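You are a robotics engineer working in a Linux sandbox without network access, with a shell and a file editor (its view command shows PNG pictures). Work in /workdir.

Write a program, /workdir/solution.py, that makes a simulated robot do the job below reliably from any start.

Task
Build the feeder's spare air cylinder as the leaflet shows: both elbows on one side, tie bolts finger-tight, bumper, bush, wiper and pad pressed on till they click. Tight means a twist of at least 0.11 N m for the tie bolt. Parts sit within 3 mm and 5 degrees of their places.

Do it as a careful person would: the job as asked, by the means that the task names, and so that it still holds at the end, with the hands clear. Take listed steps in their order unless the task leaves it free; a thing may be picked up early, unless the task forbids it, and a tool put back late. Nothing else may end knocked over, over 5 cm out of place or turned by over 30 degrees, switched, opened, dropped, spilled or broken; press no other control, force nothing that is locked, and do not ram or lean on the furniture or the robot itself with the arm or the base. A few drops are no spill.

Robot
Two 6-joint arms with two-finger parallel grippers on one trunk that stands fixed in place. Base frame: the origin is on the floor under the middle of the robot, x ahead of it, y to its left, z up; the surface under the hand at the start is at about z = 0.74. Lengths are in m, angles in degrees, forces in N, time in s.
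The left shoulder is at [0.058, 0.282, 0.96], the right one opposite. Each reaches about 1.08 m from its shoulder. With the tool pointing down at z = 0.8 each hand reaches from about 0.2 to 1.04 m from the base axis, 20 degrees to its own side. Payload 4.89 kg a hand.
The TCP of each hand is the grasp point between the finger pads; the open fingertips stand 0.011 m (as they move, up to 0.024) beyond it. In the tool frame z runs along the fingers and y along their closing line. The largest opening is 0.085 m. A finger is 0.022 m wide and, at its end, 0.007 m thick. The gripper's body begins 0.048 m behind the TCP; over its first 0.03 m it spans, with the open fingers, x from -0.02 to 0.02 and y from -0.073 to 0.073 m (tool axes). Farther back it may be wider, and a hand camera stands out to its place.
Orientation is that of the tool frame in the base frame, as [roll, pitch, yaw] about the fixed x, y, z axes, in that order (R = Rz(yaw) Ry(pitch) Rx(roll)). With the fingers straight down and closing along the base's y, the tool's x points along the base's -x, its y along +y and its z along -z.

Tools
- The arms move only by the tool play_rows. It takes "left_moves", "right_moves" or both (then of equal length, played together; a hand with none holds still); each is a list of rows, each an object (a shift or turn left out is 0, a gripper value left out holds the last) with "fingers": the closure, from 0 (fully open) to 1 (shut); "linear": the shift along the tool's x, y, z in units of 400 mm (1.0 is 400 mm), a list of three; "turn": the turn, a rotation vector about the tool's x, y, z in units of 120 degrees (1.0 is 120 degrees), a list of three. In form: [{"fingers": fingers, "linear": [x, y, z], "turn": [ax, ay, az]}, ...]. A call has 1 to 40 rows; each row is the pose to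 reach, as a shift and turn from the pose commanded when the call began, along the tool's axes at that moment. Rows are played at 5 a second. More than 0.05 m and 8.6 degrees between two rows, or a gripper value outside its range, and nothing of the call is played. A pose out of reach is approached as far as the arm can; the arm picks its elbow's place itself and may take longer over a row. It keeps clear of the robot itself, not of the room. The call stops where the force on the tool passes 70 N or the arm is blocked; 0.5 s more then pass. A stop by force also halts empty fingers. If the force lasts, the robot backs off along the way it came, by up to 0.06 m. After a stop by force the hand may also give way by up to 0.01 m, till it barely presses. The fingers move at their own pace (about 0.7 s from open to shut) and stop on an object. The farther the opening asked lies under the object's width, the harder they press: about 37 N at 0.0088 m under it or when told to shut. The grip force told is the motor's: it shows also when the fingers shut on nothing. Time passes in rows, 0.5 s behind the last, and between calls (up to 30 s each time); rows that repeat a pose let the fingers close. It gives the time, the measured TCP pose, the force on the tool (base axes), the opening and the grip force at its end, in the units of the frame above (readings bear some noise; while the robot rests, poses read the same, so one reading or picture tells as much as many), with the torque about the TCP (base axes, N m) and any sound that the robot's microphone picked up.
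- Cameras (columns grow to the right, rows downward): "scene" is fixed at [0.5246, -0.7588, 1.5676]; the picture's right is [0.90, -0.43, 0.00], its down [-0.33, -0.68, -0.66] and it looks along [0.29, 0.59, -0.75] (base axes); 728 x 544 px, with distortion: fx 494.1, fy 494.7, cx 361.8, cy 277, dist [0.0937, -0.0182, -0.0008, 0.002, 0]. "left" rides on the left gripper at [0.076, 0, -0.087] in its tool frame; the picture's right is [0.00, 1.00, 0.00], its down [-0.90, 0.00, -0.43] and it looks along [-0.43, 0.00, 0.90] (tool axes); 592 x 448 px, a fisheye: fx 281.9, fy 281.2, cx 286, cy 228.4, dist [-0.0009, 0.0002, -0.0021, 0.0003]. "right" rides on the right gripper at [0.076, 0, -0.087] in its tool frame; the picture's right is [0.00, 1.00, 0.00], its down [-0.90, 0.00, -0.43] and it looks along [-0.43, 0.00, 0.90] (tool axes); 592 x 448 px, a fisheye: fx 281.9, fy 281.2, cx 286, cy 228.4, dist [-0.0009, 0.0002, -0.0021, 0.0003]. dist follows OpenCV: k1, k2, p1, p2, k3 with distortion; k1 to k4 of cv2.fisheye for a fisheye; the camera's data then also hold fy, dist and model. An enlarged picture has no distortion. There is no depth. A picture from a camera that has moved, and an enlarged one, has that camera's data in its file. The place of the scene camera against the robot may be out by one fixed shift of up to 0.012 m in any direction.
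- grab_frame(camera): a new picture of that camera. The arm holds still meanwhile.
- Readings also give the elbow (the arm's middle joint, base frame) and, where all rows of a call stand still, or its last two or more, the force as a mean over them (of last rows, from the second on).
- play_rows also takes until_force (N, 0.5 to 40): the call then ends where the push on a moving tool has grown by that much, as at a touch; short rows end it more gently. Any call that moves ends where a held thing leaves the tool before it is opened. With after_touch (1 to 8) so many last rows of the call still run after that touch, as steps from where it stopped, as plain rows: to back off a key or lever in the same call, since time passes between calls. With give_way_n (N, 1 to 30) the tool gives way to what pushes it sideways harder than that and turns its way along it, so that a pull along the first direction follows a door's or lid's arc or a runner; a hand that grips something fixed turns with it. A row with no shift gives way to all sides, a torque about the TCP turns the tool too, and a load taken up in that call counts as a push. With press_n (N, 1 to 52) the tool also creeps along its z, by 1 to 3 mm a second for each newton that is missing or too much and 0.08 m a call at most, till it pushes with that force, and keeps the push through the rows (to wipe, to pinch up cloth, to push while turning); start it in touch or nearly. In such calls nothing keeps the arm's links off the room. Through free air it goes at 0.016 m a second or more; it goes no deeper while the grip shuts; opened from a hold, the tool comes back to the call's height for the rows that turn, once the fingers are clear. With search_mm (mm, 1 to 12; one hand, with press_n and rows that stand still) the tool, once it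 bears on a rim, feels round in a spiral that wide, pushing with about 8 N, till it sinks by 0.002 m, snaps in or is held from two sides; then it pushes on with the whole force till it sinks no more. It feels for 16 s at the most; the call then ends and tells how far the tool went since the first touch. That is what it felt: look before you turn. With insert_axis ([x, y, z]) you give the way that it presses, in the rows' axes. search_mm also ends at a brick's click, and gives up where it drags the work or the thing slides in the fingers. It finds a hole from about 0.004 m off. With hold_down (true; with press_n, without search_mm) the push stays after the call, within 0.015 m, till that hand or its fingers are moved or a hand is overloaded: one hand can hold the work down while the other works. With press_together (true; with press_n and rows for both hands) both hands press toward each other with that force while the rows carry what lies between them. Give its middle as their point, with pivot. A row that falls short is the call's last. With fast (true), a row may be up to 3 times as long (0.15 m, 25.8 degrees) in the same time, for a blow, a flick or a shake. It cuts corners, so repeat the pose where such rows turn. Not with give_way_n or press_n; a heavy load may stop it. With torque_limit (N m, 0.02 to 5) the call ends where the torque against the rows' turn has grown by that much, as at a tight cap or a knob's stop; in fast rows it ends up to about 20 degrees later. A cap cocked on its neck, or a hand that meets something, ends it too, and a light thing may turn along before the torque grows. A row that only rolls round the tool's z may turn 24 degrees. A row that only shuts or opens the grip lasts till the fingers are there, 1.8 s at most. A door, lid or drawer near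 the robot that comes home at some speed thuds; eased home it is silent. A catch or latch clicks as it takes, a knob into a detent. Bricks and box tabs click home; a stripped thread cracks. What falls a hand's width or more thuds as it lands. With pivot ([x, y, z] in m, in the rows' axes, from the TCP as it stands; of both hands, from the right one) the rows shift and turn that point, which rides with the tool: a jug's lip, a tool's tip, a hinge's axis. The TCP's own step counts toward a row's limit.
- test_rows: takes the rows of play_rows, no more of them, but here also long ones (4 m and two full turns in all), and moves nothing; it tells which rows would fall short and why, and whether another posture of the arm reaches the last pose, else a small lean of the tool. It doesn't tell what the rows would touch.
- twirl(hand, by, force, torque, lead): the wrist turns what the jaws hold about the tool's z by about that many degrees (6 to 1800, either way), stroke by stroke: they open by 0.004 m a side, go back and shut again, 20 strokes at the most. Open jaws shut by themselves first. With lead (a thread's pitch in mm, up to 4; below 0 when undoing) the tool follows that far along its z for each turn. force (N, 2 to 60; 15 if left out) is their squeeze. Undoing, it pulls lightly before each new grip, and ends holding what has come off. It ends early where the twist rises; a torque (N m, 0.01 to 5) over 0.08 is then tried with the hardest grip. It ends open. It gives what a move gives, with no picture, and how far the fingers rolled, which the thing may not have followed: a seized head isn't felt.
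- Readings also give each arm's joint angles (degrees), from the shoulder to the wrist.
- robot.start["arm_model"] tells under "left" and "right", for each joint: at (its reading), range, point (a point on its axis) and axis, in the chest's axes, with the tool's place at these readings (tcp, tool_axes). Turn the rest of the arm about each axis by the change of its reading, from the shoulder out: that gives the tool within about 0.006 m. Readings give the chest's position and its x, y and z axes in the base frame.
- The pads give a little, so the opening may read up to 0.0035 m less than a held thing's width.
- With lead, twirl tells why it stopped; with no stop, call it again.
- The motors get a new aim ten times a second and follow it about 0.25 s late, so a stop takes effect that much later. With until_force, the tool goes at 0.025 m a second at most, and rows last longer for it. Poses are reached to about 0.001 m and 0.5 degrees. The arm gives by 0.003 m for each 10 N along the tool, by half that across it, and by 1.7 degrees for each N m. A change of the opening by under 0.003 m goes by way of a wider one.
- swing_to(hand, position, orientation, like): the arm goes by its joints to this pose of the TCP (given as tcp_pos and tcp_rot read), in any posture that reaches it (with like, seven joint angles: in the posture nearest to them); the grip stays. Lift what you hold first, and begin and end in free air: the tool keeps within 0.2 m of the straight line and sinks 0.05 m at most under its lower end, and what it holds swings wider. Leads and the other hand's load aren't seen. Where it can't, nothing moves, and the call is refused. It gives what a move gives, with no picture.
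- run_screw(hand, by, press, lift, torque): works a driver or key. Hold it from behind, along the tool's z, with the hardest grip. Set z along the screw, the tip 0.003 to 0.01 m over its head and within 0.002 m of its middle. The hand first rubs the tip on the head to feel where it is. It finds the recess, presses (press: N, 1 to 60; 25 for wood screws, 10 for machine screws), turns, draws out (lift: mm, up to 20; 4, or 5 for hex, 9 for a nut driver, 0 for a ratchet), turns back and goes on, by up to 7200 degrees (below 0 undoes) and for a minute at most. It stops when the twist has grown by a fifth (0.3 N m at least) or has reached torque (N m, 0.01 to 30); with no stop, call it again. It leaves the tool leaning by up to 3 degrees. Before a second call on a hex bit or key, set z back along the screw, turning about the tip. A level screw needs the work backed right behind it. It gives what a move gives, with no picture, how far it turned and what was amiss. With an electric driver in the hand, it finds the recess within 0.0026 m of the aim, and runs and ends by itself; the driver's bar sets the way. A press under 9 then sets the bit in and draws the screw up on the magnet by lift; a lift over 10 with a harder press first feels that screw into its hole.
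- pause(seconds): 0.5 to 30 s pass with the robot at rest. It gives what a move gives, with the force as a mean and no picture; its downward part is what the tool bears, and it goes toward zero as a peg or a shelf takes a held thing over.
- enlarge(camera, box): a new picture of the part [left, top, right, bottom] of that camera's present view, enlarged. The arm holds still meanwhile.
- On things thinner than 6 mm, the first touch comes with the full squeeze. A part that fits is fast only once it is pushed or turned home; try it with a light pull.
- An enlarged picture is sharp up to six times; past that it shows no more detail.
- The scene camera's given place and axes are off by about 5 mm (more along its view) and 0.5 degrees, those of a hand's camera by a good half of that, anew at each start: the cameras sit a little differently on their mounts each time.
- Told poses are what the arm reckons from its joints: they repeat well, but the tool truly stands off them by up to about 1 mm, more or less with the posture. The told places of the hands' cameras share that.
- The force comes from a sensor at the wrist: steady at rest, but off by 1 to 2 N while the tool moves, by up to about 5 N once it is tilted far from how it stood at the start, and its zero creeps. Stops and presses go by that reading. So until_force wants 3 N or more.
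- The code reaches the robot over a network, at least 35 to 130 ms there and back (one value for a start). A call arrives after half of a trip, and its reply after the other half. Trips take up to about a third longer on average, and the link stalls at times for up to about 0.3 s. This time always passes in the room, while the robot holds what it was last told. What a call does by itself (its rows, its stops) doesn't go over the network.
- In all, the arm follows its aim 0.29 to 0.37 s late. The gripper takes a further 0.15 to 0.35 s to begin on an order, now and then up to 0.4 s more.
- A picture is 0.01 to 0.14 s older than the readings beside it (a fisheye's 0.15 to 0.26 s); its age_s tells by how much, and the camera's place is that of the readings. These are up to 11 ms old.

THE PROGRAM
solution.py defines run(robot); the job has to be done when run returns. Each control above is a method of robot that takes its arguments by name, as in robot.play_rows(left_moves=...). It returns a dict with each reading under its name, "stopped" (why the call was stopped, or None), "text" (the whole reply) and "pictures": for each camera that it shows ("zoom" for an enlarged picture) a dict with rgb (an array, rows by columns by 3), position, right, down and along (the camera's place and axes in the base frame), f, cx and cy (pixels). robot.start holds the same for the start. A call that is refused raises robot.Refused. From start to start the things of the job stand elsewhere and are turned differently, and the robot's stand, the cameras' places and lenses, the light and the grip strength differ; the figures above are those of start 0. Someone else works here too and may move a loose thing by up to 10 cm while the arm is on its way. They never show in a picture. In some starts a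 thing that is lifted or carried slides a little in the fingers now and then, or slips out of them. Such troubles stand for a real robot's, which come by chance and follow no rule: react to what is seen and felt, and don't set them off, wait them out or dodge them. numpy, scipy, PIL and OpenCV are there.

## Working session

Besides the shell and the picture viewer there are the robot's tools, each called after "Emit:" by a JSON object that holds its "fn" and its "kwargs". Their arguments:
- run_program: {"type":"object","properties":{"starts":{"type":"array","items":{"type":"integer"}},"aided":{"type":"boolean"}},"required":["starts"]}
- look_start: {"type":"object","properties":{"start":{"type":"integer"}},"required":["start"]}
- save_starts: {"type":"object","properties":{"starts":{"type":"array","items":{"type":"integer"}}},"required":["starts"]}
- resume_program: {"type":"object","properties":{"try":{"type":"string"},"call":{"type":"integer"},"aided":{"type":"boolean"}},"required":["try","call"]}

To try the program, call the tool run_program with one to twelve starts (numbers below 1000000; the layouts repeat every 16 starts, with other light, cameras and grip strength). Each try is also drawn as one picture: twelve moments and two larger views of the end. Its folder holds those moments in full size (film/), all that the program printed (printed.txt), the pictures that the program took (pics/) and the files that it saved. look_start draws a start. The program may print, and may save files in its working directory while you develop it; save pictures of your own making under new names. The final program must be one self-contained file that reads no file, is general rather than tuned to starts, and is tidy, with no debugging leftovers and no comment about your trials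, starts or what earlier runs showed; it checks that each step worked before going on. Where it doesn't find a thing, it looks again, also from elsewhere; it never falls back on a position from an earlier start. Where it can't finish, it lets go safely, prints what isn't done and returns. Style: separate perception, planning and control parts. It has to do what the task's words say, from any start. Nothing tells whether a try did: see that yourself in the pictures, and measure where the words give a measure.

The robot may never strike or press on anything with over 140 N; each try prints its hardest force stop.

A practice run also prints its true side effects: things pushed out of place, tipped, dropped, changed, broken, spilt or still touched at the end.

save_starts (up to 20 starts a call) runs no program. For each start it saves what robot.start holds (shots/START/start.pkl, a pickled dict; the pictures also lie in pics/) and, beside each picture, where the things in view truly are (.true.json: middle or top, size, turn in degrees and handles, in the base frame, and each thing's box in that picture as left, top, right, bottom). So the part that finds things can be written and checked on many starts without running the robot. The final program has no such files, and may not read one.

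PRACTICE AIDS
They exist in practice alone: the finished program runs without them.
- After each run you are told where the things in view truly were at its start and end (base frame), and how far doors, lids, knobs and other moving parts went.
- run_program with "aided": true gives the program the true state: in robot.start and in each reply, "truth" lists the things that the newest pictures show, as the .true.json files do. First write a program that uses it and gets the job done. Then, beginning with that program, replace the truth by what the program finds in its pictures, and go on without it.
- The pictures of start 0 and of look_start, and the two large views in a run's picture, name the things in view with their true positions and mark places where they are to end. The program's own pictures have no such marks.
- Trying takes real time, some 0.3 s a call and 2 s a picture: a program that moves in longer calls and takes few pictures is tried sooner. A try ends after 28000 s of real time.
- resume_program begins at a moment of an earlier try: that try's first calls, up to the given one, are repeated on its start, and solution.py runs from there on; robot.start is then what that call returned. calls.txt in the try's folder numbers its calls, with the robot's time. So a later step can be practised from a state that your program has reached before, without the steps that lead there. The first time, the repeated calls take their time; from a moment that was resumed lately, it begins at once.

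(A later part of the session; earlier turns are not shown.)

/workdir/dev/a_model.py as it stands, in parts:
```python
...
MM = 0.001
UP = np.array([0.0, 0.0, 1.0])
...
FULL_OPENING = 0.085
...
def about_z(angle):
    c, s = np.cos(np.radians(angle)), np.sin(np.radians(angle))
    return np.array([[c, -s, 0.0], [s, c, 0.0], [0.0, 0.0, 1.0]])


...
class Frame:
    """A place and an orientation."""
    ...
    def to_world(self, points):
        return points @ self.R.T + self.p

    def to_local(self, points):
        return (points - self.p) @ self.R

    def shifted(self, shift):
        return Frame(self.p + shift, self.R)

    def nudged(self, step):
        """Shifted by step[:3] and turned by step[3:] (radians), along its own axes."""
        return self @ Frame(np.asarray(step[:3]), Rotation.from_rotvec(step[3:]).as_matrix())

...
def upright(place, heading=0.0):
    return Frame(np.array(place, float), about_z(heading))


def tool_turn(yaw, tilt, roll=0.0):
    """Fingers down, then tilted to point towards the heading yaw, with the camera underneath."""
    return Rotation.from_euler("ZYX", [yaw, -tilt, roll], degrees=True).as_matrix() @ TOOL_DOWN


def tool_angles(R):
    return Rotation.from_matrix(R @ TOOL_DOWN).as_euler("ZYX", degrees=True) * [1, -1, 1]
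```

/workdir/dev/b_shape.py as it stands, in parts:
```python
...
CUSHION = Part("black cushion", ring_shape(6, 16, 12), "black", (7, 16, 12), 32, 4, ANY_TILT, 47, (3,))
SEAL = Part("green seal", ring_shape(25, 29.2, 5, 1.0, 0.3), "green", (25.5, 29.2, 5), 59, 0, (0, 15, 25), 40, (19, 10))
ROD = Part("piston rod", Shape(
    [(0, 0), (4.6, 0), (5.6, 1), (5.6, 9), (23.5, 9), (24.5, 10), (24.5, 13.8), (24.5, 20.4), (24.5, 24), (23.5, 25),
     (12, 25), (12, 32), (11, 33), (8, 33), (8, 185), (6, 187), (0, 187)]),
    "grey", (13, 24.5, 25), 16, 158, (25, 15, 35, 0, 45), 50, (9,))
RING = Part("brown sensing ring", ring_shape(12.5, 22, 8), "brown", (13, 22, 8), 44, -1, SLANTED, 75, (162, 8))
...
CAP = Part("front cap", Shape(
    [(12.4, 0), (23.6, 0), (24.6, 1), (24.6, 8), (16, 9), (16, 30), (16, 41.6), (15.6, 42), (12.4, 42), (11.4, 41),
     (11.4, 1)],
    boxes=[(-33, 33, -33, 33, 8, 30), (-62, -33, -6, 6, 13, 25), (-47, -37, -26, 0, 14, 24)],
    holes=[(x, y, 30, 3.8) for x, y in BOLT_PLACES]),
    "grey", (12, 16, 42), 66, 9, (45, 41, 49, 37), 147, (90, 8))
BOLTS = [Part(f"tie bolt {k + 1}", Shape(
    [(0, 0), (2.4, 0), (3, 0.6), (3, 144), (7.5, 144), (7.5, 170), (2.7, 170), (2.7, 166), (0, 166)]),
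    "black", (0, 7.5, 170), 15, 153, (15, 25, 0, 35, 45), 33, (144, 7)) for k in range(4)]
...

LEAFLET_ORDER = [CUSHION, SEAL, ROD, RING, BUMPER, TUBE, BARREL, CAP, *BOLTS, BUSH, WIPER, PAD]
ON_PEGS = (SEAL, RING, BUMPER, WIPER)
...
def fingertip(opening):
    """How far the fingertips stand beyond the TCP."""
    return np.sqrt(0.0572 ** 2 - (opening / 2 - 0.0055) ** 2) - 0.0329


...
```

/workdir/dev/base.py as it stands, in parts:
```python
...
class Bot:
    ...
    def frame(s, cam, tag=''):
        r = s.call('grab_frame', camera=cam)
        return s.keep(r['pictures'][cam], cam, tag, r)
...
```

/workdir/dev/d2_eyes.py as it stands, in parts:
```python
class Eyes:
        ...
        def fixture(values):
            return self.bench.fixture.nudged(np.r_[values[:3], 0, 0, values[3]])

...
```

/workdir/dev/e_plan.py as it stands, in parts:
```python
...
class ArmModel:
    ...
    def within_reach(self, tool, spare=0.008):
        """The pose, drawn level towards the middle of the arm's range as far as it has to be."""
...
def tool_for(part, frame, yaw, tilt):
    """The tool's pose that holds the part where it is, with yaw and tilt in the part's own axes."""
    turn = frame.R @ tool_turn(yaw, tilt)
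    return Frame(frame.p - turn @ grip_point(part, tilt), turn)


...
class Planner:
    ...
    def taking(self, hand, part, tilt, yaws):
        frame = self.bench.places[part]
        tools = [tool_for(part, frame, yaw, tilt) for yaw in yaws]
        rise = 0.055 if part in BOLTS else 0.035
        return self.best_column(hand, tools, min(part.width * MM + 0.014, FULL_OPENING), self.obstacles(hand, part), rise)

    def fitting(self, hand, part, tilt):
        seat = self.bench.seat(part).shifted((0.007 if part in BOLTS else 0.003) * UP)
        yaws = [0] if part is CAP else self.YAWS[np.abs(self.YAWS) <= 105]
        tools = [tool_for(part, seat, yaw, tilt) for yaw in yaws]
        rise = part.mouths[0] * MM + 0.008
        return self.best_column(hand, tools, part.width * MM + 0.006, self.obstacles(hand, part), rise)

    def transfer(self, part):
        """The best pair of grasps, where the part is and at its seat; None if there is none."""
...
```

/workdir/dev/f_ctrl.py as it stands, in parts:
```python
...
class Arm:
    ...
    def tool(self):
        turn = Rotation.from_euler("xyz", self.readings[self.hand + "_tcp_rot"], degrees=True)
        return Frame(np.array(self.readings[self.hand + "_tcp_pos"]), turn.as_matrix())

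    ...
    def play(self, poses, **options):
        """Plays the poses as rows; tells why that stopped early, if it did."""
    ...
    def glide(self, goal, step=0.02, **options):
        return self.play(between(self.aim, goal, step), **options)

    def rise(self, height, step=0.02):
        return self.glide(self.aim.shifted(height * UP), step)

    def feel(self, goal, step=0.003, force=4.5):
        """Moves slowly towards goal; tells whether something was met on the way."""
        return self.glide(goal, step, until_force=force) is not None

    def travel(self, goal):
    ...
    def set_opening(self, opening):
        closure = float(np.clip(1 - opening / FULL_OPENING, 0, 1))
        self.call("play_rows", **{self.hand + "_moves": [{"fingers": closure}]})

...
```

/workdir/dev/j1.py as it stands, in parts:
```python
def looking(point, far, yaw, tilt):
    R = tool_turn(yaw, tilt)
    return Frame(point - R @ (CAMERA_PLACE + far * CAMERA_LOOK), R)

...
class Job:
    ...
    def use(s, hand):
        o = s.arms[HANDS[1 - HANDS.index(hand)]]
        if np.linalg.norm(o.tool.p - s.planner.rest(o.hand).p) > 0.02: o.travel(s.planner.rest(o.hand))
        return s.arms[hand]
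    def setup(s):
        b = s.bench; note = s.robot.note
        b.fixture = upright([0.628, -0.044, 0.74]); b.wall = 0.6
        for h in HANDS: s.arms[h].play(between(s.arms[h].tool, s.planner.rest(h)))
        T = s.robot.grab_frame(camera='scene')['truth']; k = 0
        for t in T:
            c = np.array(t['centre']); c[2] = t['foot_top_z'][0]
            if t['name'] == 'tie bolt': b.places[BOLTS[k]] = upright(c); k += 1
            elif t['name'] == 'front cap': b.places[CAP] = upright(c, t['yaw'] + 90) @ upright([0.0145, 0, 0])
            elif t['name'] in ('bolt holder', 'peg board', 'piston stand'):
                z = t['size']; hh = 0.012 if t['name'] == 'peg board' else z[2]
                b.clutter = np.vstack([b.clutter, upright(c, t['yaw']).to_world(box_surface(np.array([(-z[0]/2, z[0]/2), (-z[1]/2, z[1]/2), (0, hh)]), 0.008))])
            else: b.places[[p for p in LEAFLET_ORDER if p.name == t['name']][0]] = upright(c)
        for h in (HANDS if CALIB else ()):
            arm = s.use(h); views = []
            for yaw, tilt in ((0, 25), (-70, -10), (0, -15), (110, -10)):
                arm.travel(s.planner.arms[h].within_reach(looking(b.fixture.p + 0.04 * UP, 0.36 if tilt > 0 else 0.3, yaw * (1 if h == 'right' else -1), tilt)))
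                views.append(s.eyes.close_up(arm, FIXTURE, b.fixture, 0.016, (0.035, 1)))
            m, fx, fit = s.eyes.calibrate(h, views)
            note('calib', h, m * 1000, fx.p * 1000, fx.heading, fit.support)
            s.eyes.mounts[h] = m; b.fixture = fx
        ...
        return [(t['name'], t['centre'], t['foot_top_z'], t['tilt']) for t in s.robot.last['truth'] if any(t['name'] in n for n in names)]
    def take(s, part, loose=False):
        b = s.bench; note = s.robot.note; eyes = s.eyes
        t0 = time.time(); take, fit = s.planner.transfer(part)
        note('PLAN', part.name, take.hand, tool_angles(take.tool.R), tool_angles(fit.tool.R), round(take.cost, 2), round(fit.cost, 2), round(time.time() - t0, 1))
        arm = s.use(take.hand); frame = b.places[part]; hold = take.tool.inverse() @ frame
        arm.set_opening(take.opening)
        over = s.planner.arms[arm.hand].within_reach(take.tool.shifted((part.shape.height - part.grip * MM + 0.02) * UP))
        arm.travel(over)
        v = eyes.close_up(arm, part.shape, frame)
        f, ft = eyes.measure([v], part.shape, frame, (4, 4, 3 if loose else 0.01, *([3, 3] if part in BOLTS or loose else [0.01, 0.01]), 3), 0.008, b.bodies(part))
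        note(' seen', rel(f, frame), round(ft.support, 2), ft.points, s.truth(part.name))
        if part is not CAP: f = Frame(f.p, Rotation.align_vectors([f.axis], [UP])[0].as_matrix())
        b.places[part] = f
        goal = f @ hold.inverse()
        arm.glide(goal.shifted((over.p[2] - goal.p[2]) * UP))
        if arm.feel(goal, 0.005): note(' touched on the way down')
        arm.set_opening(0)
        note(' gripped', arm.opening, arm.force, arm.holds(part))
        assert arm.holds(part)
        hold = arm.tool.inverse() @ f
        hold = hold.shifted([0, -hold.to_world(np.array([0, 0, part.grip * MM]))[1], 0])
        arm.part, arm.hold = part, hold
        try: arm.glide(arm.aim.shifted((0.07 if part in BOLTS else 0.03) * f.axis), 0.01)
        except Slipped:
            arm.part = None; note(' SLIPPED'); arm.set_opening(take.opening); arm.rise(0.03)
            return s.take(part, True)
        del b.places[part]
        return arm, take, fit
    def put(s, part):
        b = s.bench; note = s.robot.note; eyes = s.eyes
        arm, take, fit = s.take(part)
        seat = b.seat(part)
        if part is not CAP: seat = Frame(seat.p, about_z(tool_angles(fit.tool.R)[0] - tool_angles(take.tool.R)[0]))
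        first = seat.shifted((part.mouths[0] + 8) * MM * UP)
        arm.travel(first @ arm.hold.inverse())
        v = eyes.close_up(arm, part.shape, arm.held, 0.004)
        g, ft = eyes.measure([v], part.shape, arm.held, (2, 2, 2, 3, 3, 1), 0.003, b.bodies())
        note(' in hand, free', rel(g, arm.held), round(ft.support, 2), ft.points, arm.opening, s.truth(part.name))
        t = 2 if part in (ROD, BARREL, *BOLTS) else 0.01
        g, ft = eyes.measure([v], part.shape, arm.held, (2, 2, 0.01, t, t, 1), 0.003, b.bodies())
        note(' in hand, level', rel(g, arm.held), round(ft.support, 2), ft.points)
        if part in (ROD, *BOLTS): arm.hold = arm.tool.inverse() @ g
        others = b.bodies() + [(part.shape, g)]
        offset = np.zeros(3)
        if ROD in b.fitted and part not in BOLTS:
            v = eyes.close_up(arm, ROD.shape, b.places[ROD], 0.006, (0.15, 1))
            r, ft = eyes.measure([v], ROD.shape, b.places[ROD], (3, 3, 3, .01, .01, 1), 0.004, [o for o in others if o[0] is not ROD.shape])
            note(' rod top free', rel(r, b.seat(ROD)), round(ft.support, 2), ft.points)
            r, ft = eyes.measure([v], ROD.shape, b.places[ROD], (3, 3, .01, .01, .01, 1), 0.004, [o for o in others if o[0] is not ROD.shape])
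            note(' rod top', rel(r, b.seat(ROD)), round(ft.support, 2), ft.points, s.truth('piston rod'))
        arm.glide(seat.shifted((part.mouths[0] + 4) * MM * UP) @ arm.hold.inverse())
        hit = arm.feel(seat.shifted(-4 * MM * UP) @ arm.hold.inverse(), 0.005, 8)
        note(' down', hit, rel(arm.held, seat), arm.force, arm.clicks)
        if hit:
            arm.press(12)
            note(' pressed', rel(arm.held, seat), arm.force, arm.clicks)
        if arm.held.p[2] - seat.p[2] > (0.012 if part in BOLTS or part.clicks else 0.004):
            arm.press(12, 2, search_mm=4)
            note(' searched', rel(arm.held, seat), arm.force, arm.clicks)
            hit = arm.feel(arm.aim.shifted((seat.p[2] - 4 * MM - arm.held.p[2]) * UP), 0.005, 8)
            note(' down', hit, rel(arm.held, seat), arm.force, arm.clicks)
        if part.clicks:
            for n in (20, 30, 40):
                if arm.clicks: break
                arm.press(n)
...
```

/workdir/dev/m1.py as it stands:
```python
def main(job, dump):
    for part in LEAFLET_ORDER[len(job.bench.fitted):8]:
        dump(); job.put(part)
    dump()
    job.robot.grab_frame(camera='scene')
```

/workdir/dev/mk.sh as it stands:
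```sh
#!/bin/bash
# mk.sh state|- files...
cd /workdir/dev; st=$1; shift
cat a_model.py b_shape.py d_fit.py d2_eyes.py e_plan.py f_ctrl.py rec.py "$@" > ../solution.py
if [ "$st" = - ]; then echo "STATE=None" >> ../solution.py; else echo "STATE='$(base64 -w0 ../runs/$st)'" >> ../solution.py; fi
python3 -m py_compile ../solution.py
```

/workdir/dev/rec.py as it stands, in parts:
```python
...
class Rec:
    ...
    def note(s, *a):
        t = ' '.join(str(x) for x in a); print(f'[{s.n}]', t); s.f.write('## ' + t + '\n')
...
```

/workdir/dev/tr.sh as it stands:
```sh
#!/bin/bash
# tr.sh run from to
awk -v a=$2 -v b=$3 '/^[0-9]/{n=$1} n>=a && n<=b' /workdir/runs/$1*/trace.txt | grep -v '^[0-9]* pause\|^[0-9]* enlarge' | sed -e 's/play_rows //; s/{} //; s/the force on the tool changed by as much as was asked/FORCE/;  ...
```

View /workdir/pics/m.png

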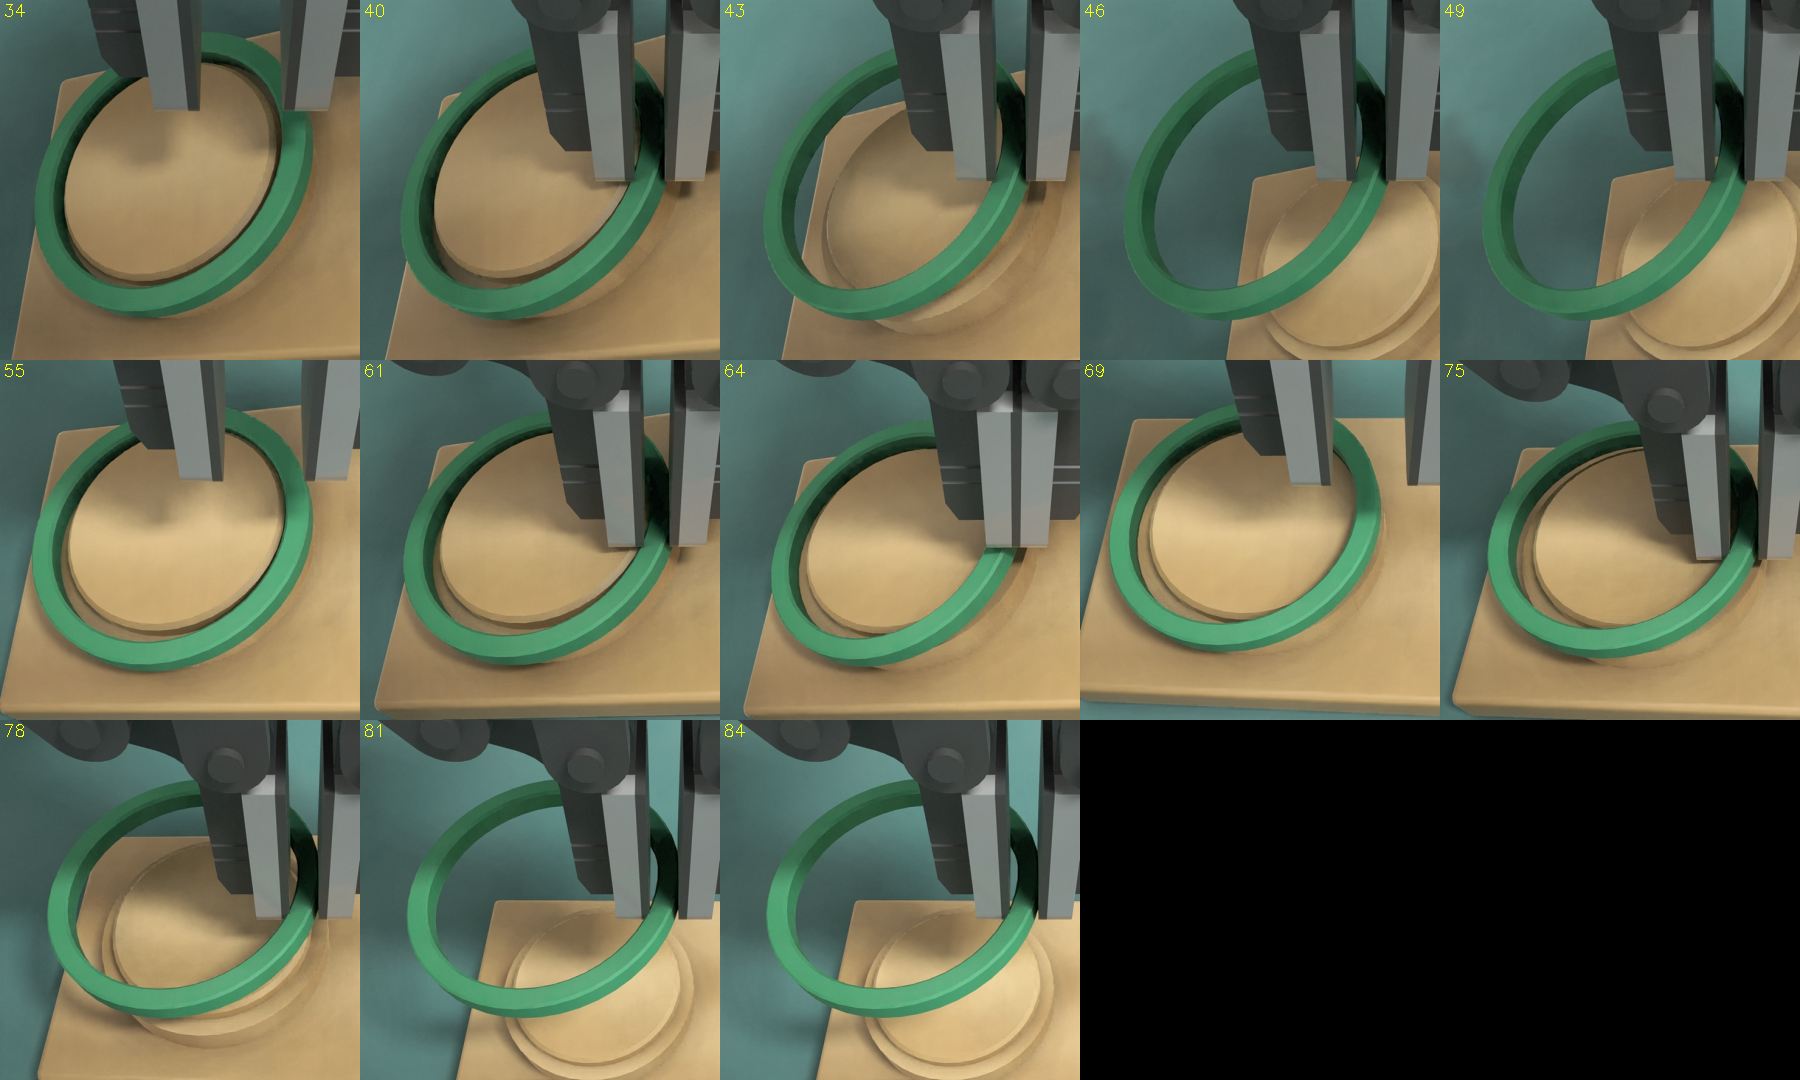

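```bash
cd /workdir/dev; sed -i 's/ring_shape(25, 29.2, 5, 1.0, 0.3), "green", (25.5, 29.2, 5), 59, 0, (0, 15, 25), 40, (19, 10))/ring_shape(25.1, 29.5, 5, 0.8), "green", (25.1, 29.5, 5), 6.8, 0, (27, -27), 40, (10,))/; s/LEAFLET_ORDER = \[CUSHION, SEAL,/LEAFLET_ORDER = [SEAL, CUSHION,/' b_shape.py; python3 - <<'EOF'
s=open('e_plan.py').read()
s=s.replace('''    turn = frame.R @ tool_turn(yaw, tilt)
    return Frame''','''    if part is SEAL:
        turn = tool_turn(0, 0, tilt)
        wall = np.array([0, -0.026 * np.sign(tilt), 0.004 - 0.0065 * abs(np.sin(np.radians(tilt)))])
        return frame @ upright([0, 0, 0], yaw) @ Frame(wall - turn[:, 2] * fingertip(0.013), turn)
    turn = frame.R @ tool_turn(yaw, tilt)
    return Frame''').replace("min(part.width * MM + 0.014, FULL_OPENING)","0.013 if part is SEAL else min(part.width * MM + 0.014, FULL_OPENING)").replace("(0.007 if part in BOLTS else 0.003)","(0.007 if part in BOLTS else 0.009 if part is SEAL else 0.003)").replace("        frame = self.bench.places[part]\n        tools","        frame = self.bench.places[part].shifted(UP * 0.002 * (part is SEAL))\n        tools")
open('e_plan.py','w').write(s)
s=open('j1.py').read()
s=s.replace("""        if arm.feel(goal, 0.005): note""","""        if part is SEAL: arm.glide(goal.shifted(0.005 * UP)); arm.feel(goal.shifted(-0.006 * UP), 0.001, 3)
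        elif arm.feel(goal, 0.005): note""")
s=s.replace("if part in (ROD, *BOLTS): arm.hold","if part in (SEAL, ROD, *BOLTS): arm.hold").replace("t = 2 if part in (ROD,","t = 2 if part in (SEAL, ROD,")
s=s.replace("        if hit:\n","        if hit and part is not SEAL:\n").replace("(0.012 if part in BOLTS or part.clicks","(0.012 if part in BOLTS or part is SEAL or part.clicks")
s=s.replace("""for yaw, tilt in ((0, 25), (-70, -10), (0, -15), (110, -10)):
                arm.travel(s.planner.arms[h].within_reach(looking(b.fixture.p + 0.04 * UP, 0.36 if tilt > 0 else 0.3,""","""for yaw, tilt, far in ((0, 25, 0.36), (-70, -10, 0.3), (0, -15, 0.3), (110, -10, 0.3)):
                arm.travel(s.planner.arms[h].within_reach(looking(b.fixture.p + 0.04 * UP, far,""")
open('j1.py','w').write(s)
EOF
./mk.sh 007_start11/state28.pkl j1.py m1.py
```

```text
(no output)
```

Emit:
{"fn": "resume_program", "kwargs": {"try": "007_start11", "call": 28, "aided": true}}

```text
start 11: the program ran to its end; ended at 65 s after 10 calls; force stops 0; side effects: rm seal is still touched; picture: runs/018_start11/film.png
truly, at the start (base frame, m): green seal middle [0.635, 0.371, 0.76], turned -94.0 degrees; black cushion middle [0.488, -0.026, 0.746], turned -112.0 degrees; piston rod middle [0.748, -0.037, 0.833], turned -94.0 degrees; brown sensing ring middle [0.629, 0.291, 0.762], turned -94.0 degrees; white stop tube middle [0.513, 0.293, 0.751], turned -148.0 degrees; barrel middle [0.505, -0.117, 0.795], turned -73.0 degrees; front cap middle [0.689, -0.415, 0.761], turned 16.0 degrees; orange bumper middle [0.623, 0.221, 0.762], turned -94.0 degrees; flanged bush middle [0.603, -0.228, 0.754], turned 31.0 degrees; blue wiper middle [0.619, 0.161, 0.762],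 turned -94.0 degrees; red pusher pad middle [0.45, -0.281, 0.751], turned 6.0 degrees; tie bolt middle [0.712, -0.192, 0.831], turned -56.0 degrees; tie bolt middle [0.737, -0.23, 0.831], turned -56.0 degrees; tie bolt middle [0.762, -0.267, 0.831], turned -56.0 degrees; tie bolt middle [0.787, -0.304, 0.831], turned -56.0 degrees; peg board middle [0.627, 0.271, 0.751], turned -94.0 degrees
truly, at the end (base frame, m): green seal middle [0.633, 0.372, 0.761], turned -93.0 degrees; black cushion middle [0.488, -0.026, 0.746], turned -112.0 degrees; piston rod middle [0.748, -0.037, 0.833], turned -94.0 degrees; brown sensing ring middle [0.629, 0.291, 0.762], turned -94.0 degrees; white stop tube middle [0.513, 0.293, 0.751], turned -148.0 degrees; barrel middle [0.505, -0.117, 0.795], turned -73.0 degrees; front cap middle [0.689, -0.415, 0.761], turned 16.0 degrees; orange bumper middle [0.624, 0.221, 0.762], turned -94.0 degrees; flanged bush middle [0.603, -0.228, 0.754], turned 31.0 degrees; blue wiper middle [0.62, 0.162, 0.762], turned -94.0 degrees; red pusher pad middle [0.45, -0.281, 0.751], turned 6.0 degrees; tie bolt middle [0.712, -0.192, 0.831], turned -56.0 degrees; tie bolt middle [0.737, -0.23, 0.831], turned -56.0 degrees; tie bolt middle [0.762, -0.267, 0.831], turned -56.0 degrees; tie bolt middle [0.787, -0.304, 0.831], turned -56.0 degrees; peg board middle [0.627, 0.271, 0.751], turned -94.0 degrees
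[29] PLAN green seal left [45. -0. 27.] [-14.91  -0.    27.  ] 0.34 0.43 0.2
[34]  seen d=[-0.48  0.41  0.  ] r=[ 0.    0.   -0.03] 0.78 86 [('green seal', [0.635, 0.371, 0.76], [0.758, 0.763], 0)]
[38]  gripped 0.0 [2.5 0.7 2.3] False
Traceback (most recent call last):
  File "solution.py", line 1022, in run
    main(job, dump)
    ~~~~^^^^^^^^^^^
  File "solution.py", line 1028, in main
    dump(); job.put(part)
            ~~~~~~~^^^^^^
  File "solution.py", line 964, in put
    arm, take, fit = s.take(part)
                     ~~~~~~^^^^^^
  File "solution.py", line 952, in take
    assert arm.holds(part)
           ~~~~~~~~~^^^^^^
AssertionError
```

```bash
cd /workdir; dev/tr.sh 018 31 40; dev/tr.sh 017 34 38
```

```text
31 l n=1 t=53.8 [0.3587, 0.2986, 1.1002] [-180.0, 0.0, -179.6] F[0.3, -0.4, 0.1] T[0.04, 0.04, 0.01] o=0.0128 g=0.0 
32 l n=12 t=57.0 [0.6615, 0.3442, 0.8079] [152.9, 0.1, -135.0] F[1.8, 0.2, 1.0] T[-0.09, 0.19, 0.1] o=0.0128 g=0.1 
##  seen d=[-0.48  0.41  0.  ] r=[ 0.    0.   -0.03] 0.78 86 [('green seal', [0.635, 0.371, 0.76], [0.758, 0.763], 0)]
35 l n=1 t=59.2 [0.6615, 0.3444, 0.8077] [153.0, 0.1, -135.0] F[1.8, 0.2, 1.3] T[-0.09, 0.18, 0.09] o=0.0128 g=0.1 
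36 l n=2 t=60.4 [0.6608, 0.345, 0.7878] [153.0, 0.1, -135.0] F[2.1, 0.3, 0.9] T[-0.09, 0.2, 0.12] o=0.0128 g=0.1 
37 {'uf': 3} l n=12 t=63.2 [0.6611, 0.3449, 0.78] [152.9, 0.1, -135.0] F[1.8, 0.3, 1.9] T[-0.08, 0.21, 0.12] o=0.0128 g=0.1 stopped in row 11: FORCE
38 l n=1 t=64.9 [0.6621, 0.344, 0.7836] [152.9, 0.1, -135.0] F[2.5, 0.7, 2.3] T[-0.11, 0.19, 0.12] o=0.0 g=24.1 stopped in row 1: the held thing left the tool (sync)
##  gripped 0.0 [2.5 0.7 2.3] False
## seen d=[-0.99 -0.36  1.84] r=[-0.71 -0.69  0.  ] 0.7522123893805309 [('green seal', [0.635, 0.371, 0.76], [0.758, 0.763], 0)]
35 l n=1 t=59.0 [0.634, 0.3343, 0.7897] [155.1, 0.0, 179.9] F[1.2, -0.3, 0.7] T[-0.01, 0.13, 0.06] o=0.0128 g=0.1 
36 {'uf': 3} l n=13 t=62.0 [0.6341, 0.3344, 0.7806] [155.0, 0.0, 179.9] F[1.1, 0.0, 1.4] T[-0.01, 0.13, 0.07] o=0.0128 g=0.0 stopped in row 12: FORCE
## touch True d=[-0.09 -0.26  0.62] r=[-0.   -0.04  0.09] [1.1 0.  1.4]
37 l n=1 t=63.6 [0.6341, 0.3346, 0.782] [154.9, 0.0, 179.9] F[1.1, 1.2, 3.8] T[0.15, 0.17, 0.05] o=0.0064 g=29.5 
```

```bash
cd /workdir/dev; cat > m2.py <<'EOF'
CALIB=False
def main(job, dump):
    arm = job.use('left'); note = job.robot.note; b = job.bench; part = SEAL
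    rng = np.random.default_rng(int(job.robot.start['pictures']['left']['f']*100))
    def tr():
        T = job.robot.grab_frame(camera='left')['truth']
        t = [t for t in T if t['name']==part.name][0]
        return np.array(t['centre']), t['tilt'], [t['centre'] for t in T if 'brown' in t['name']]
    for k in range(4):
        yaw = rng.uniform(-40, 60); err = rng.uniform(-1,1,3)*MM
        f = upright(b.places[part].p + err, yaw)
        def pose(r, z, roll=30, op=0.03):
            R = tool_turn(0, 0, roll)
            return f @ Frame(np.array([0, -r, z])*MM - R @ [0, -op/2, fingertip(op)], R)
        arm.set_opening(0.03)
        arm.travel(pose(33, 25))
        arm.feel(pose(33, 1), 0.005)
        arm.play([pose(30,1), pose(27,1), pose(25.5,3), pose(24,5), pose(22.5,7), pose(20,7), pose(20,7), pose(24,7), pose(26,12), pose(26,25)])
        c, tilt, br = tr()
        note('scoop', round(yaw), err*1000, f.to_local(c)*1000, tilt, br)
        f = upright(np.r_[c[:2], 0.758], yaw)
        arm.set_opening(0.018)
        arm.glide(pose(35, 25, 0, 0.018))
        hit = arm.feel(pose(35, 0, 0, 0.018), 0.003, 3)
        arm.set_opening(0)
        r = arm.rise(0.03, 0.005)
        c2, tilt, br = tr()
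        note('   lift', r, arm.opening, f.to_local(c2)*1000, tilt, br)
        if r or c2[2] < 0.78: break
        want = np.array(br[0]) + (b.places[SEAL].p - b.places[RING].p); want[2] = 0.758
        b.places[RING] = upright(np.r_[br[0][:2], 0.758]); b.places[SEAL] = upright(want)
        arm.glide(arm.aim.shifted((want - c2) * [1,1,0]))
        arm.feel(arm.aim.shifted(-0.035*UP), 0.004, 3)
        arm.set_opening(0.013); arm.rise(0.03)
        c, tilt, br = tr()
        note('   back', (c-want)*1000, tilt)
        b.places[SEAL] = upright(np.r_[c[:2], 0.758])
        if tilt > 1: break
EOF
./mk.sh - j1.py m2.py
```

```text
(no output)
```

Emit:
{"fn": "run_program", "kwargs": {"starts": [11,0], "aided": true}}

```text
start 11: the program ran to its end; ended at 22 s after 14 calls; force stops 0; side effects: none; picture: runs/019_start11/film.png
truly, at the start (base frame, m): green seal middle [0.635, 0.371, 0.76], turned -94.0 degrees; black cushion middle [0.488, -0.026, 0.746], turned -112.0 degrees; piston rod middle [0.748, -0.037, 0.833], turned -94.0 degrees; brown sensing ring middle [0.629, 0.291, 0.762], turned -94.0 degrees; white stop tube middle [0.513, 0.293, 0.751], turned -148.0 degrees; barrel middle [0.505, -0.117, 0.795], turned -73.0 degrees; front cap middle [0.689, -0.415, 0.761], turned 16.0 degrees; orange bumper middle [0.623, 0.221, 0.762], turned -94.0 degrees; flanged bush middle [0.603, -0.228, 0.754], turned 31.0 degrees; blue wiper middle [0.619, 0.161, 0.762], turned -94.0 degrees; red pusher pad middle [0.45, -0.281, 0.751], turned 6.0 degrees; tie bolt middle [0.712, -0.192, 0.831], turned -56.0 degrees; tie bolt middle [0.737, -0.23, 0.831], turned -56.0 degrees; tie bolt middle [0.762, -0.267, 0.831], turned -56.0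 degrees; tie bolt middle [0.787, -0.304, 0.831], turned -56.0 degrees; peg board middle [0.627, 0.271, 0.751], turned -94.0 degrees
truly, at the end (base frame, m): green seal middle [0.631, 0.375, 0.76], turned -90.0 degrees; black cushion middle [0.488, -0.026, 0.746], turned -112.0 degrees; piston rod middle [0.748, -0.037, 0.833], turned -94.0 degrees; brown sensing ring middle [0.628, 0.294, 0.762], turned -94.0 degrees; white stop tube middle [0.513, 0.293, 0.751], turned -148.0 degrees; barrel middle [0.505, -0.117, 0.795], turned -73.0 degrees; front cap middle [0.689, -0.415, 0.761], turned 16.0 degrees; orange bumper middle [0.623, 0.224, 0.762], turned -94.0 degrees; flanged bush middle [0.603, -0.228, 0.754], turned 31.0 degrees; blue wiper middle [0.619, 0.164, 0.762], turned -94.0 degrees; red pusher pad middle [0.45, -0.281, 0.751], turned 6.0 degrees; tie bolt middle [0.712, -0.192, 0.831], turned -56.0 degrees; tie bolt middle [0.737, -0.23, 0.831], turned -56.0 degrees; tie bolt middle [0.762, -0.267, 0.831], turned -56.0 degrees; tie bolt middle [0.787, -0.304, 0.831], turned -56.0 degrees; peg board middle [0.626, 0.274, 0.751], turned -94.0 degrees
[8] scoop 24 [-0.   -0.03  0.78] [-1.14  4.9   1.22] 0 [[0.628, 0.294, 0.762]]
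[14]    lift stopped in row 3 (left hand): the held thing left the tool; the commanded pose is now the measured one 0.0 [-0.92  0.4   2.  ] 0 [[0.628, 0.294, 0.762]]

start 0: the program ran to its end; ended at 23 s after 14 calls; force stops 0; side effects: none; picture: runs/019_start0/film.png
truly, at the start (base frame, m): green seal middle [0.752, 0.35, 0.76], turned -84.0 degrees; black cushion middle [0.728, -0.164, 0.746], turned -51.0 degrees; piston rod middle [0.866, 0.105, 0.833], turned -145.0 degrees; brown sensing ring middle [0.76, 0.27, 0.762], turned -84.0 degrees; white stop tube middle [0.706, 0.064, 0.751], turned -139.0 degrees; barrel middle [0.92, -0.18, 0.795], turned 167.0 degrees; front cap middle [0.76, -0.509, 0.761], turned 7.0 degrees; orange bumper middle [0.767, 0.201, 0.762], turned -84.0 degrees; flanged bush middle [0.953, -0.372, 0.754], turned -175.0 degrees; blue wiper middle [0.773, 0.141, 0.762], turned -84.0 degrees; red pusher pad middle [0.573, -0.178, 0.751], turned -144.0 degrees; tie bolt middle [0.797, -0.264, 0.831], turned -109.0 degrees; tie bolt middle [0.782, -0.306, 0.831], turned -109.0 degrees; tie bolt middle [0.767, -0.349, 0.831], turned -109.0 degrees; tie bolt middle [0.753, -0.391, 0.831], turned -109.0 degrees; bolt holder middle [0.774, -0.325, 0.765], turned -109.0 degrees
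truly, at the end (base frame, m): green seal middle [0.75, 0.354, 0.76], turned -84.0 degrees; black cushion middle [0.728, -0.164, 0.746], turned -51.0 degrees; piston rod middle [0.866, 0.105, 0.833], turned -145.0 degrees; brown sensing ring middle [0.759, 0.273, 0.762], turned -84.0 degrees; white stop tube middle [0.706, 0.064, 0.751], turned -139.0 degrees; barrel middle [0.92, -0.18, 0.795], turned 167.0 degrees; front cap middle [0.76, -0.509, 0.761], turned 7.0 degrees; orange bumper middle [0.766, 0.204, 0.762], turned -84.0 degrees; flanged bush middle [0.953, -0.372, 0.754], turned -175.0 degrees; blue wiper middle [0.772, 0.144, 0.762], turned -84.0 degrees; red pusher pad middle [0.573, -0.178, 0.751], turned -144.0 degrees; tie bolt middle [0.797, -0.264, 0.831], turned -109.0 degrees; tie bolt middle [0.782, -0.306, 0.831], turned -109.0 degrees; tie bolt middle [0.767, -0.349, 0.831], turned -109.0 degrees; tie bolt middle [0.753, -0.391, 0.831], turned -109.0 degrees; peg board middle [0.761, 0.253, 0.751], turned -84.0 degrees
[8] scoop 24 [-0.   -0.03  0.78] [-0.22  4.5   1.22] 0 [[0.759, 0.272, 0.762]]
[14]    lift stopped in row 3 (left hand): the held thing left the tool; the commanded pose is now the measured one 0.0 [0. 0. 2.] 0 [[0.759, 0.273, 0.762]]
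```

```bash
cd /workdir/dev; python3 - <<'EOF'
s=open('m2.py').read()
s=s.replace("int(job.robot.start['pictures']['left']['f']*100)","int(job.robot.start['pictures']['scene']['rgb'].sum())")
a=s.index("        def pose("); z=s.index("        c, tilt, br = tr()")
s=s[:a]+'''        def pose(r, z, roll=40, op=0.03):
            R = tool_turn(0, 0, roll)
            return f @ Frame(np.array([0, -r, z])*MM - R @ [0, -op/2, fingertip(op)], R)
        if b.places[part].p[0] < 0.7:
            arm.set_opening(0.03)
            arm.travel(pose(34, 25))
            hit = arm.feel(pose(34, -5), 0.002, 3)
            z = f.to_local(arm.tool.to_world(np.array([0,-0.015,fingertip(0.03)])))[2]/MM
            note('touch', hit, z); z += 0.5
            arm.play([pose(34,z), pose(30,z), pose(27,z), pose(27,z), pose(26,z+2), pose(25,z+4), pose(24,z+6), pose(22,z+7), pose(20,z+7), pose(20,z+7), pose(26,z+7), pose(26,12), pose(26,25)])
        else:
            arm.set_opening(0.072)
            R = tool_turn(0,0)
            def p2(roll, shift, down):
                piv = np.array([0, 0.027, 0]); Q = Rotation.from_euler('x', -roll, degrees=True).as_matrix()
                return f @ Frame(piv + [0, shift*MM, -down*MM], Q) @ Frame(-piv + [0,0,fingertip(0.058)-0.001], R)
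            arm.travel(p2(0,0,-25)); arm.feel(p2(0,0,0)); arm.set_opening(0.053)
            for P in ([p2(0,0,2), p2(4,0,2), p2(8,0,2), p2(10,0,2)], [p2(10,3,2), p2(10,7,2.5)]):
                r = arm.play(P); c, tilt, br = tr()
                note('  A', r, arm.opening, arm.force, f.to_local(c)*1000, tilt, br)
            arm.set_opening(0.072); arm.rise(0.03)
'''+s[z:]
open('m2.py','w').write(s)
EOF
./mk.sh - j1.py m2.py
```

```text
(no output)
```

Emit:
{"fn": "run_program", "kwargs": {"starts": [11,0], "aided": true}}

```text
start 11: the program ran to its end; ended at 104 s after 62 calls; force stops 0; side effects: none; picture: runs/020_start11/film.png
truly, at the start (base frame, m): green seal middle [0.635, 0.371, 0.76], turned -94.0 degrees; black cushion middle [0.488, -0.026, 0.746], turned -112.0 degrees; piston rod middle [0.748, -0.037, 0.833], turned -94.0 degrees; brown sensing ring middle [0.629, 0.291, 0.762], turned -94.0 degrees; white stop tube middle [0.513, 0.293, 0.751], turned -148.0 degrees; barrel middle [0.505, -0.117, 0.795], turned -73.0 degrees; front cap middle [0.689, -0.415, 0.761], turned 16.0 degrees; orange bumper middle [0.623, 0.221, 0.762], turned -94.0 degrees; flanged bush middle [0.603, -0.228, 0.754], turned 31.0 degrees; blue wiper middle [0.619, 0.161, 0.762], turned -94.0 degrees; red pusher pad middle [0.45, -0.281, 0.751], turned 6.0 degrees; tie bolt middle [0.712, -0.192, 0.831], turned -56.0 degrees; tie bolt middle [0.737, -0.23, 0.831], turned -56.0 degrees; tie bolt middle [0.762, -0.267, 0.831], turned -56.0 degrees; tie bolt middle [0.787, -0.304, 0.831], turned -56.0 degrees; peg board middle [0.627, 0.271, 0.751], turned -94.0 degrees
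truly, at the end (base frame, m): green seal middle [0.635, 0.374, 0.76], turned -92.0 degrees; black cushion middle [0.488, -0.026, 0.746], turned -112.0 degrees; piston rod middle [0.748, -0.037, 0.833], turned -94.0 degrees; brown sensing ring middle [0.629, 0.291, 0.762], turned -94.0 degrees; white stop tube middle [0.513, 0.293, 0.751], turned -148.0 degrees; barrel middle [0.505, -0.117, 0.795], turned -73.0 degrees; front cap middle [0.689, -0.415, 0.761], turned 16.0 degrees; orange bumper middle [0.624, 0.223, 0.762], turned -94.0 degrees; flanged bush middle [0.603, -0.228, 0.754], turned 31.0 degrees; blue wiper middle [0.619, 0.163, 0.762], turned -94.0 degrees; red pusher pad middle [0.45, -0.281, 0.751], turned 6.0 degrees; tie bolt middle [0.712, -0.192, 0.831], turned -56.0 degrees; tie bolt middle [0.737, -0.23, 0.831], turned -56.0 degrees; tie bolt middle [0.762, -0.267, 0.831], turned -56.0 degrees; tie bolt middle [0.787, -0.304, 0.831], turned -56.0 degrees; peg board middle [0.627, 0.272, 0.751], turned -94.0 degrees
[6] touch False -4.948518605994767
[8] scoop 21 [ 0.42 -0.28  0.69] [-2.27  6.5   2.31] 10 [[0.628, 0.292, 0.762]]
[14]    lift None 0.0068 [ 0.  0. 34.] 7 [[0.628, 0.292, 0.762]]
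[19]    back [ 1. -1.  2.] 0
[22] touch False -4.446137813861384
[24] scoop 16 [-0.63 -0.72 -0.01] [1.55 6.55 3.01] 10 [[0.629, 0.292, 0.762]]
[30]    lift None 0.0068 [ 0.  0. 34.] 7 [[0.629, 0.292, 0.762]]
[35]    back [0. 0. 2.] 0
[38] touch False -5.163438226501449
[40] scoop 15 [-0.89  0.39  0.92] [-0.31  6.93  2.08] 10 [[0.628, 0.293, 0.762]]
[46]    lift None 0.0068 [ 0.97 -0.26 34.  ] 6 [[0.629, 0.292, 0.762]]
[51]    back [ 0. -1.  2.] 0
[54] touch True 1.2283362254934538
[56] scoop -2 [ 0.88 -0.39 -0.48] [-2.04  4.32  2.48] 0 [[0.629, 0.29, 0.762]]
[62]    lift stopped in row 3 (left hand): the held thing left the tool; the commanded pose is now the measured one 0.0 [0. 0. 2.] 0 [[0.629, 0.291, 0.762]]

start 0: the program ran to its end; ended at 87 s after 64 calls; force stops 0; side effects: none; picture: runs/020_start0/film.png
truly, at the start (base frame, m): green seal middle [0.752, 0.35, 0.76], turned -84.0 degrees; black cushion middle [0.728, -0.164, 0.746], turned -51.0 degrees; piston rod middle [0.866, 0.105, 0.833], turned -145.0 degrees; brown sensing ring middle [0.76, 0.27, 0.762], turned -84.0 degrees; white stop tube middle [0.706, 0.064, 0.751], turned -139.0 degrees; barrel middle [0.92, -0.18, 0.795], turned 167.0 degrees; front cap middle [0.76, -0.509, 0.761], turned 7.0 degrees; orange bumper middle [0.767, 0.201, 0.762], turned -84.0 degrees; flanged bush middle [0.953, -0.372, 0.754], turned -175.0 degrees; blue wiper middle [0.773, 0.141, 0.762], turned -84.0 degrees; red pusher pad middle [0.573, -0.178, 0.751], turned -144.0 degrees; tie bolt middle [0.797, -0.264, 0.831], turned -109.0 degrees; tie bolt middle [0.782, -0.306, 0.831], turned -109.0 degrees; tie bolt middle [0.767, -0.349, 0.831], turned -109.0 degrees; tie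 bolt middle [0.753, -0.391, 0.831], turned -109.0 degrees; bolt holder middle [0.774, -0.325, 0.765], turned -109.0 degrees
truly, at the end (base frame, m): green seal middle [0.747, 0.357, 0.76], turned -84.0 degrees; black cushion middle [0.728, -0.164, 0.746], turned -51.0 degrees; piston rod middle [0.866, 0.105, 0.833], turned -145.0 degrees; brown sensing ring middle [0.758, 0.278, 0.762], turned -84.0 degrees; white stop tube middle [0.706, 0.064, 0.751], turned -139.0 degrees; barrel middle [0.92, -0.18, 0.795], turned 167.0 degrees; front cap middle [0.76, -0.509, 0.761], turned 7.0 degrees; orange bumper middle [0.765, 0.208, 0.762], turned -84.0 degrees; flanged bush middle [0.953, -0.372, 0.754], turned -175.0 degrees; blue wiper middle [0.772, 0.148, 0.762], turned -84.0 degrees; red pusher pad middle [0.573, -0.178, 0.751], turned -144.0 degrees; tie bolt middle [0.797, -0.264, 0.831], turned -109.0 degrees; tie bolt middle [0.782, -0.306, 0.831], turned -109.0 degrees; tie bolt middle [0.767, -0.349, 0.831], turned -109.0 degrees; tie bolt middle [0.753, -0.391, 0.831], turned -109.0 degrees; peg board middle [0.76, 0.258, 0.751], turned -84.0 degrees
[9]   A None 0.0588 [-0.5  0.6  5.1] [-0.43  1.33  6.6 ] 10 [[0.76, 0.27, 0.762]]
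[11]   A None 0.0592 [-0.5  1.   2. ] [0.06 8.38 3.6 ] 8 [[0.76, 0.275, 0.762]]
[14] scoop -4 [ 0.33 -0.36  0.4 ] [0.06 8.38 2.6 ] 7 [[0.76, 0.275, 0.762]]
[20]    lift None 0.0068 [-1.   -0.07 34.  ] 6 [[0.76, 0.275, 0.762]]
[25]    back [ 0. -1.  2.] 0
[31]   A None 0.058 [-0.6  0.6  0.6] [1.31 1.97 6.38] 8 [[0.761, 0.275, 0.762]]
[33]   A None 0.056 [-0.8  0.   0.6] [0.88 8.04 6.38] 7 [[0.761, 0.275, 0.762]]
[36] scoop 5 [-0.12  0.91 -0.38] [0.88 8.04 3.38] 15 [[0.761, 0.275, 0.762]]
[42]    lift None 0.0068 [ 0.  0. 35.] 9 [[0.761, 0.275, 0.762]]
[47]    back [ 0. -1.  2.] 0
[53]   A None 0.0584 [ 0.4 -0.3  3.8] [-0.18  1.36  7.61] 10 [[0.761, 0.275, 0.762]]
[55]   A None 0.0584 [ 2.  -1.9  7.6] [-0.62  7.17  7.61] 10 [[0.757, 0.278, 0.762]]
[58] scoop 55 [ 0.21  0.37 -0.61] [-0.62  7.17  2.61] 0 [[0.757, 0.278, 0.762]]
[64]    lift stopped in row 3 (left hand): the held thing left the tool; the commanded pose is now the measured one 0.0 [0. 0. 2.] 0 [[0.758, 0.278, 0.762]]
```

```bash
cd /workdir/dev; sed -i 's/6.8, 0, (27, -27), 40/6.8, 0, (7, -7), 40/' b_shape.py; python3 - <<'EOF'
s=open('e_plan.py').read()
s=s.replace("0.004 - 0.0065 * abs(np.sin(np.radians(tilt)))","0.0").replace("0.013 if part is SEAL else","0.018 if part is SEAL else").replace("(0.007 if part in BOLTS else 0.009 if part is SEAL","(0.007 if part in BOLTS else 0.014 if part is SEAL")
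open('e_plan.py','w').write(s)
s=open('j1.py').read()
s=s.replace("""    def take(s, part, loose=False):
        b = s.bench; note = s.robot.note; eyes = s.eyes
        t0 = time.time(); take, fit = s.planner.transfer(part)
""","""    def take(s, part, loose=False):
        b = s.bench; note = s.robot.note; eyes = s.eyes
        t0 = time.time(); take, fit = s.planner.transfer(part)
        if part is SEAL:
            arm = s.use('left'); f = upright(b.places[part].p, 45)
            def pose(r, z, roll=40, op=0.03):
                R = tool_turn(0, 0, roll)
                return f @ Frame(np.array([0, -r, z])*MM - R @ [0, -op/2, fingertip(op)], R)
            arm.set_opening(0.03); arm.travel(pose(34, 25)); z = -3.5
            arm.feel(pose(34, z), 0.004)
            arm.play([pose(30,z), pose(27,z), pose(27,z), pose(26,z+2), pose(25,z+4), pose(24,z+6), pose(22,z+7), pose(20,z+7), pose(20,z+7), pose(26,z+7), pose(26,12), pose(26,25)])
            b.places[part] = f.nudged([0, 0.0065, 0, -np.radians(10), 0, 0]); loose = True
            take = s.planner.taking('left', part, 7, [0]); fit = s.planner.fitting('left', part, 7)
""")
s=s.replace("if part is not CAP: f = Frame","if part not in (CAP, SEAL): f = Frame")
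s=s.replace("        hold = hold.shifted([0,","        if part is not SEAL: hold = hold.shifted([0,")
s=s.replace("about_z(tool_angles(fit.tool.R)[0] - tool_angles(take.tool.R)[0]))","about_z(tool_angles(fit.tool.R)[0] - tool_angles(arm.hold.R.T)[0]))")
open('j1.py','w').write(s)
EOF
./mk.sh 007_start11/state28.pkl j1.py m1.py
```

```text
(no output)
```

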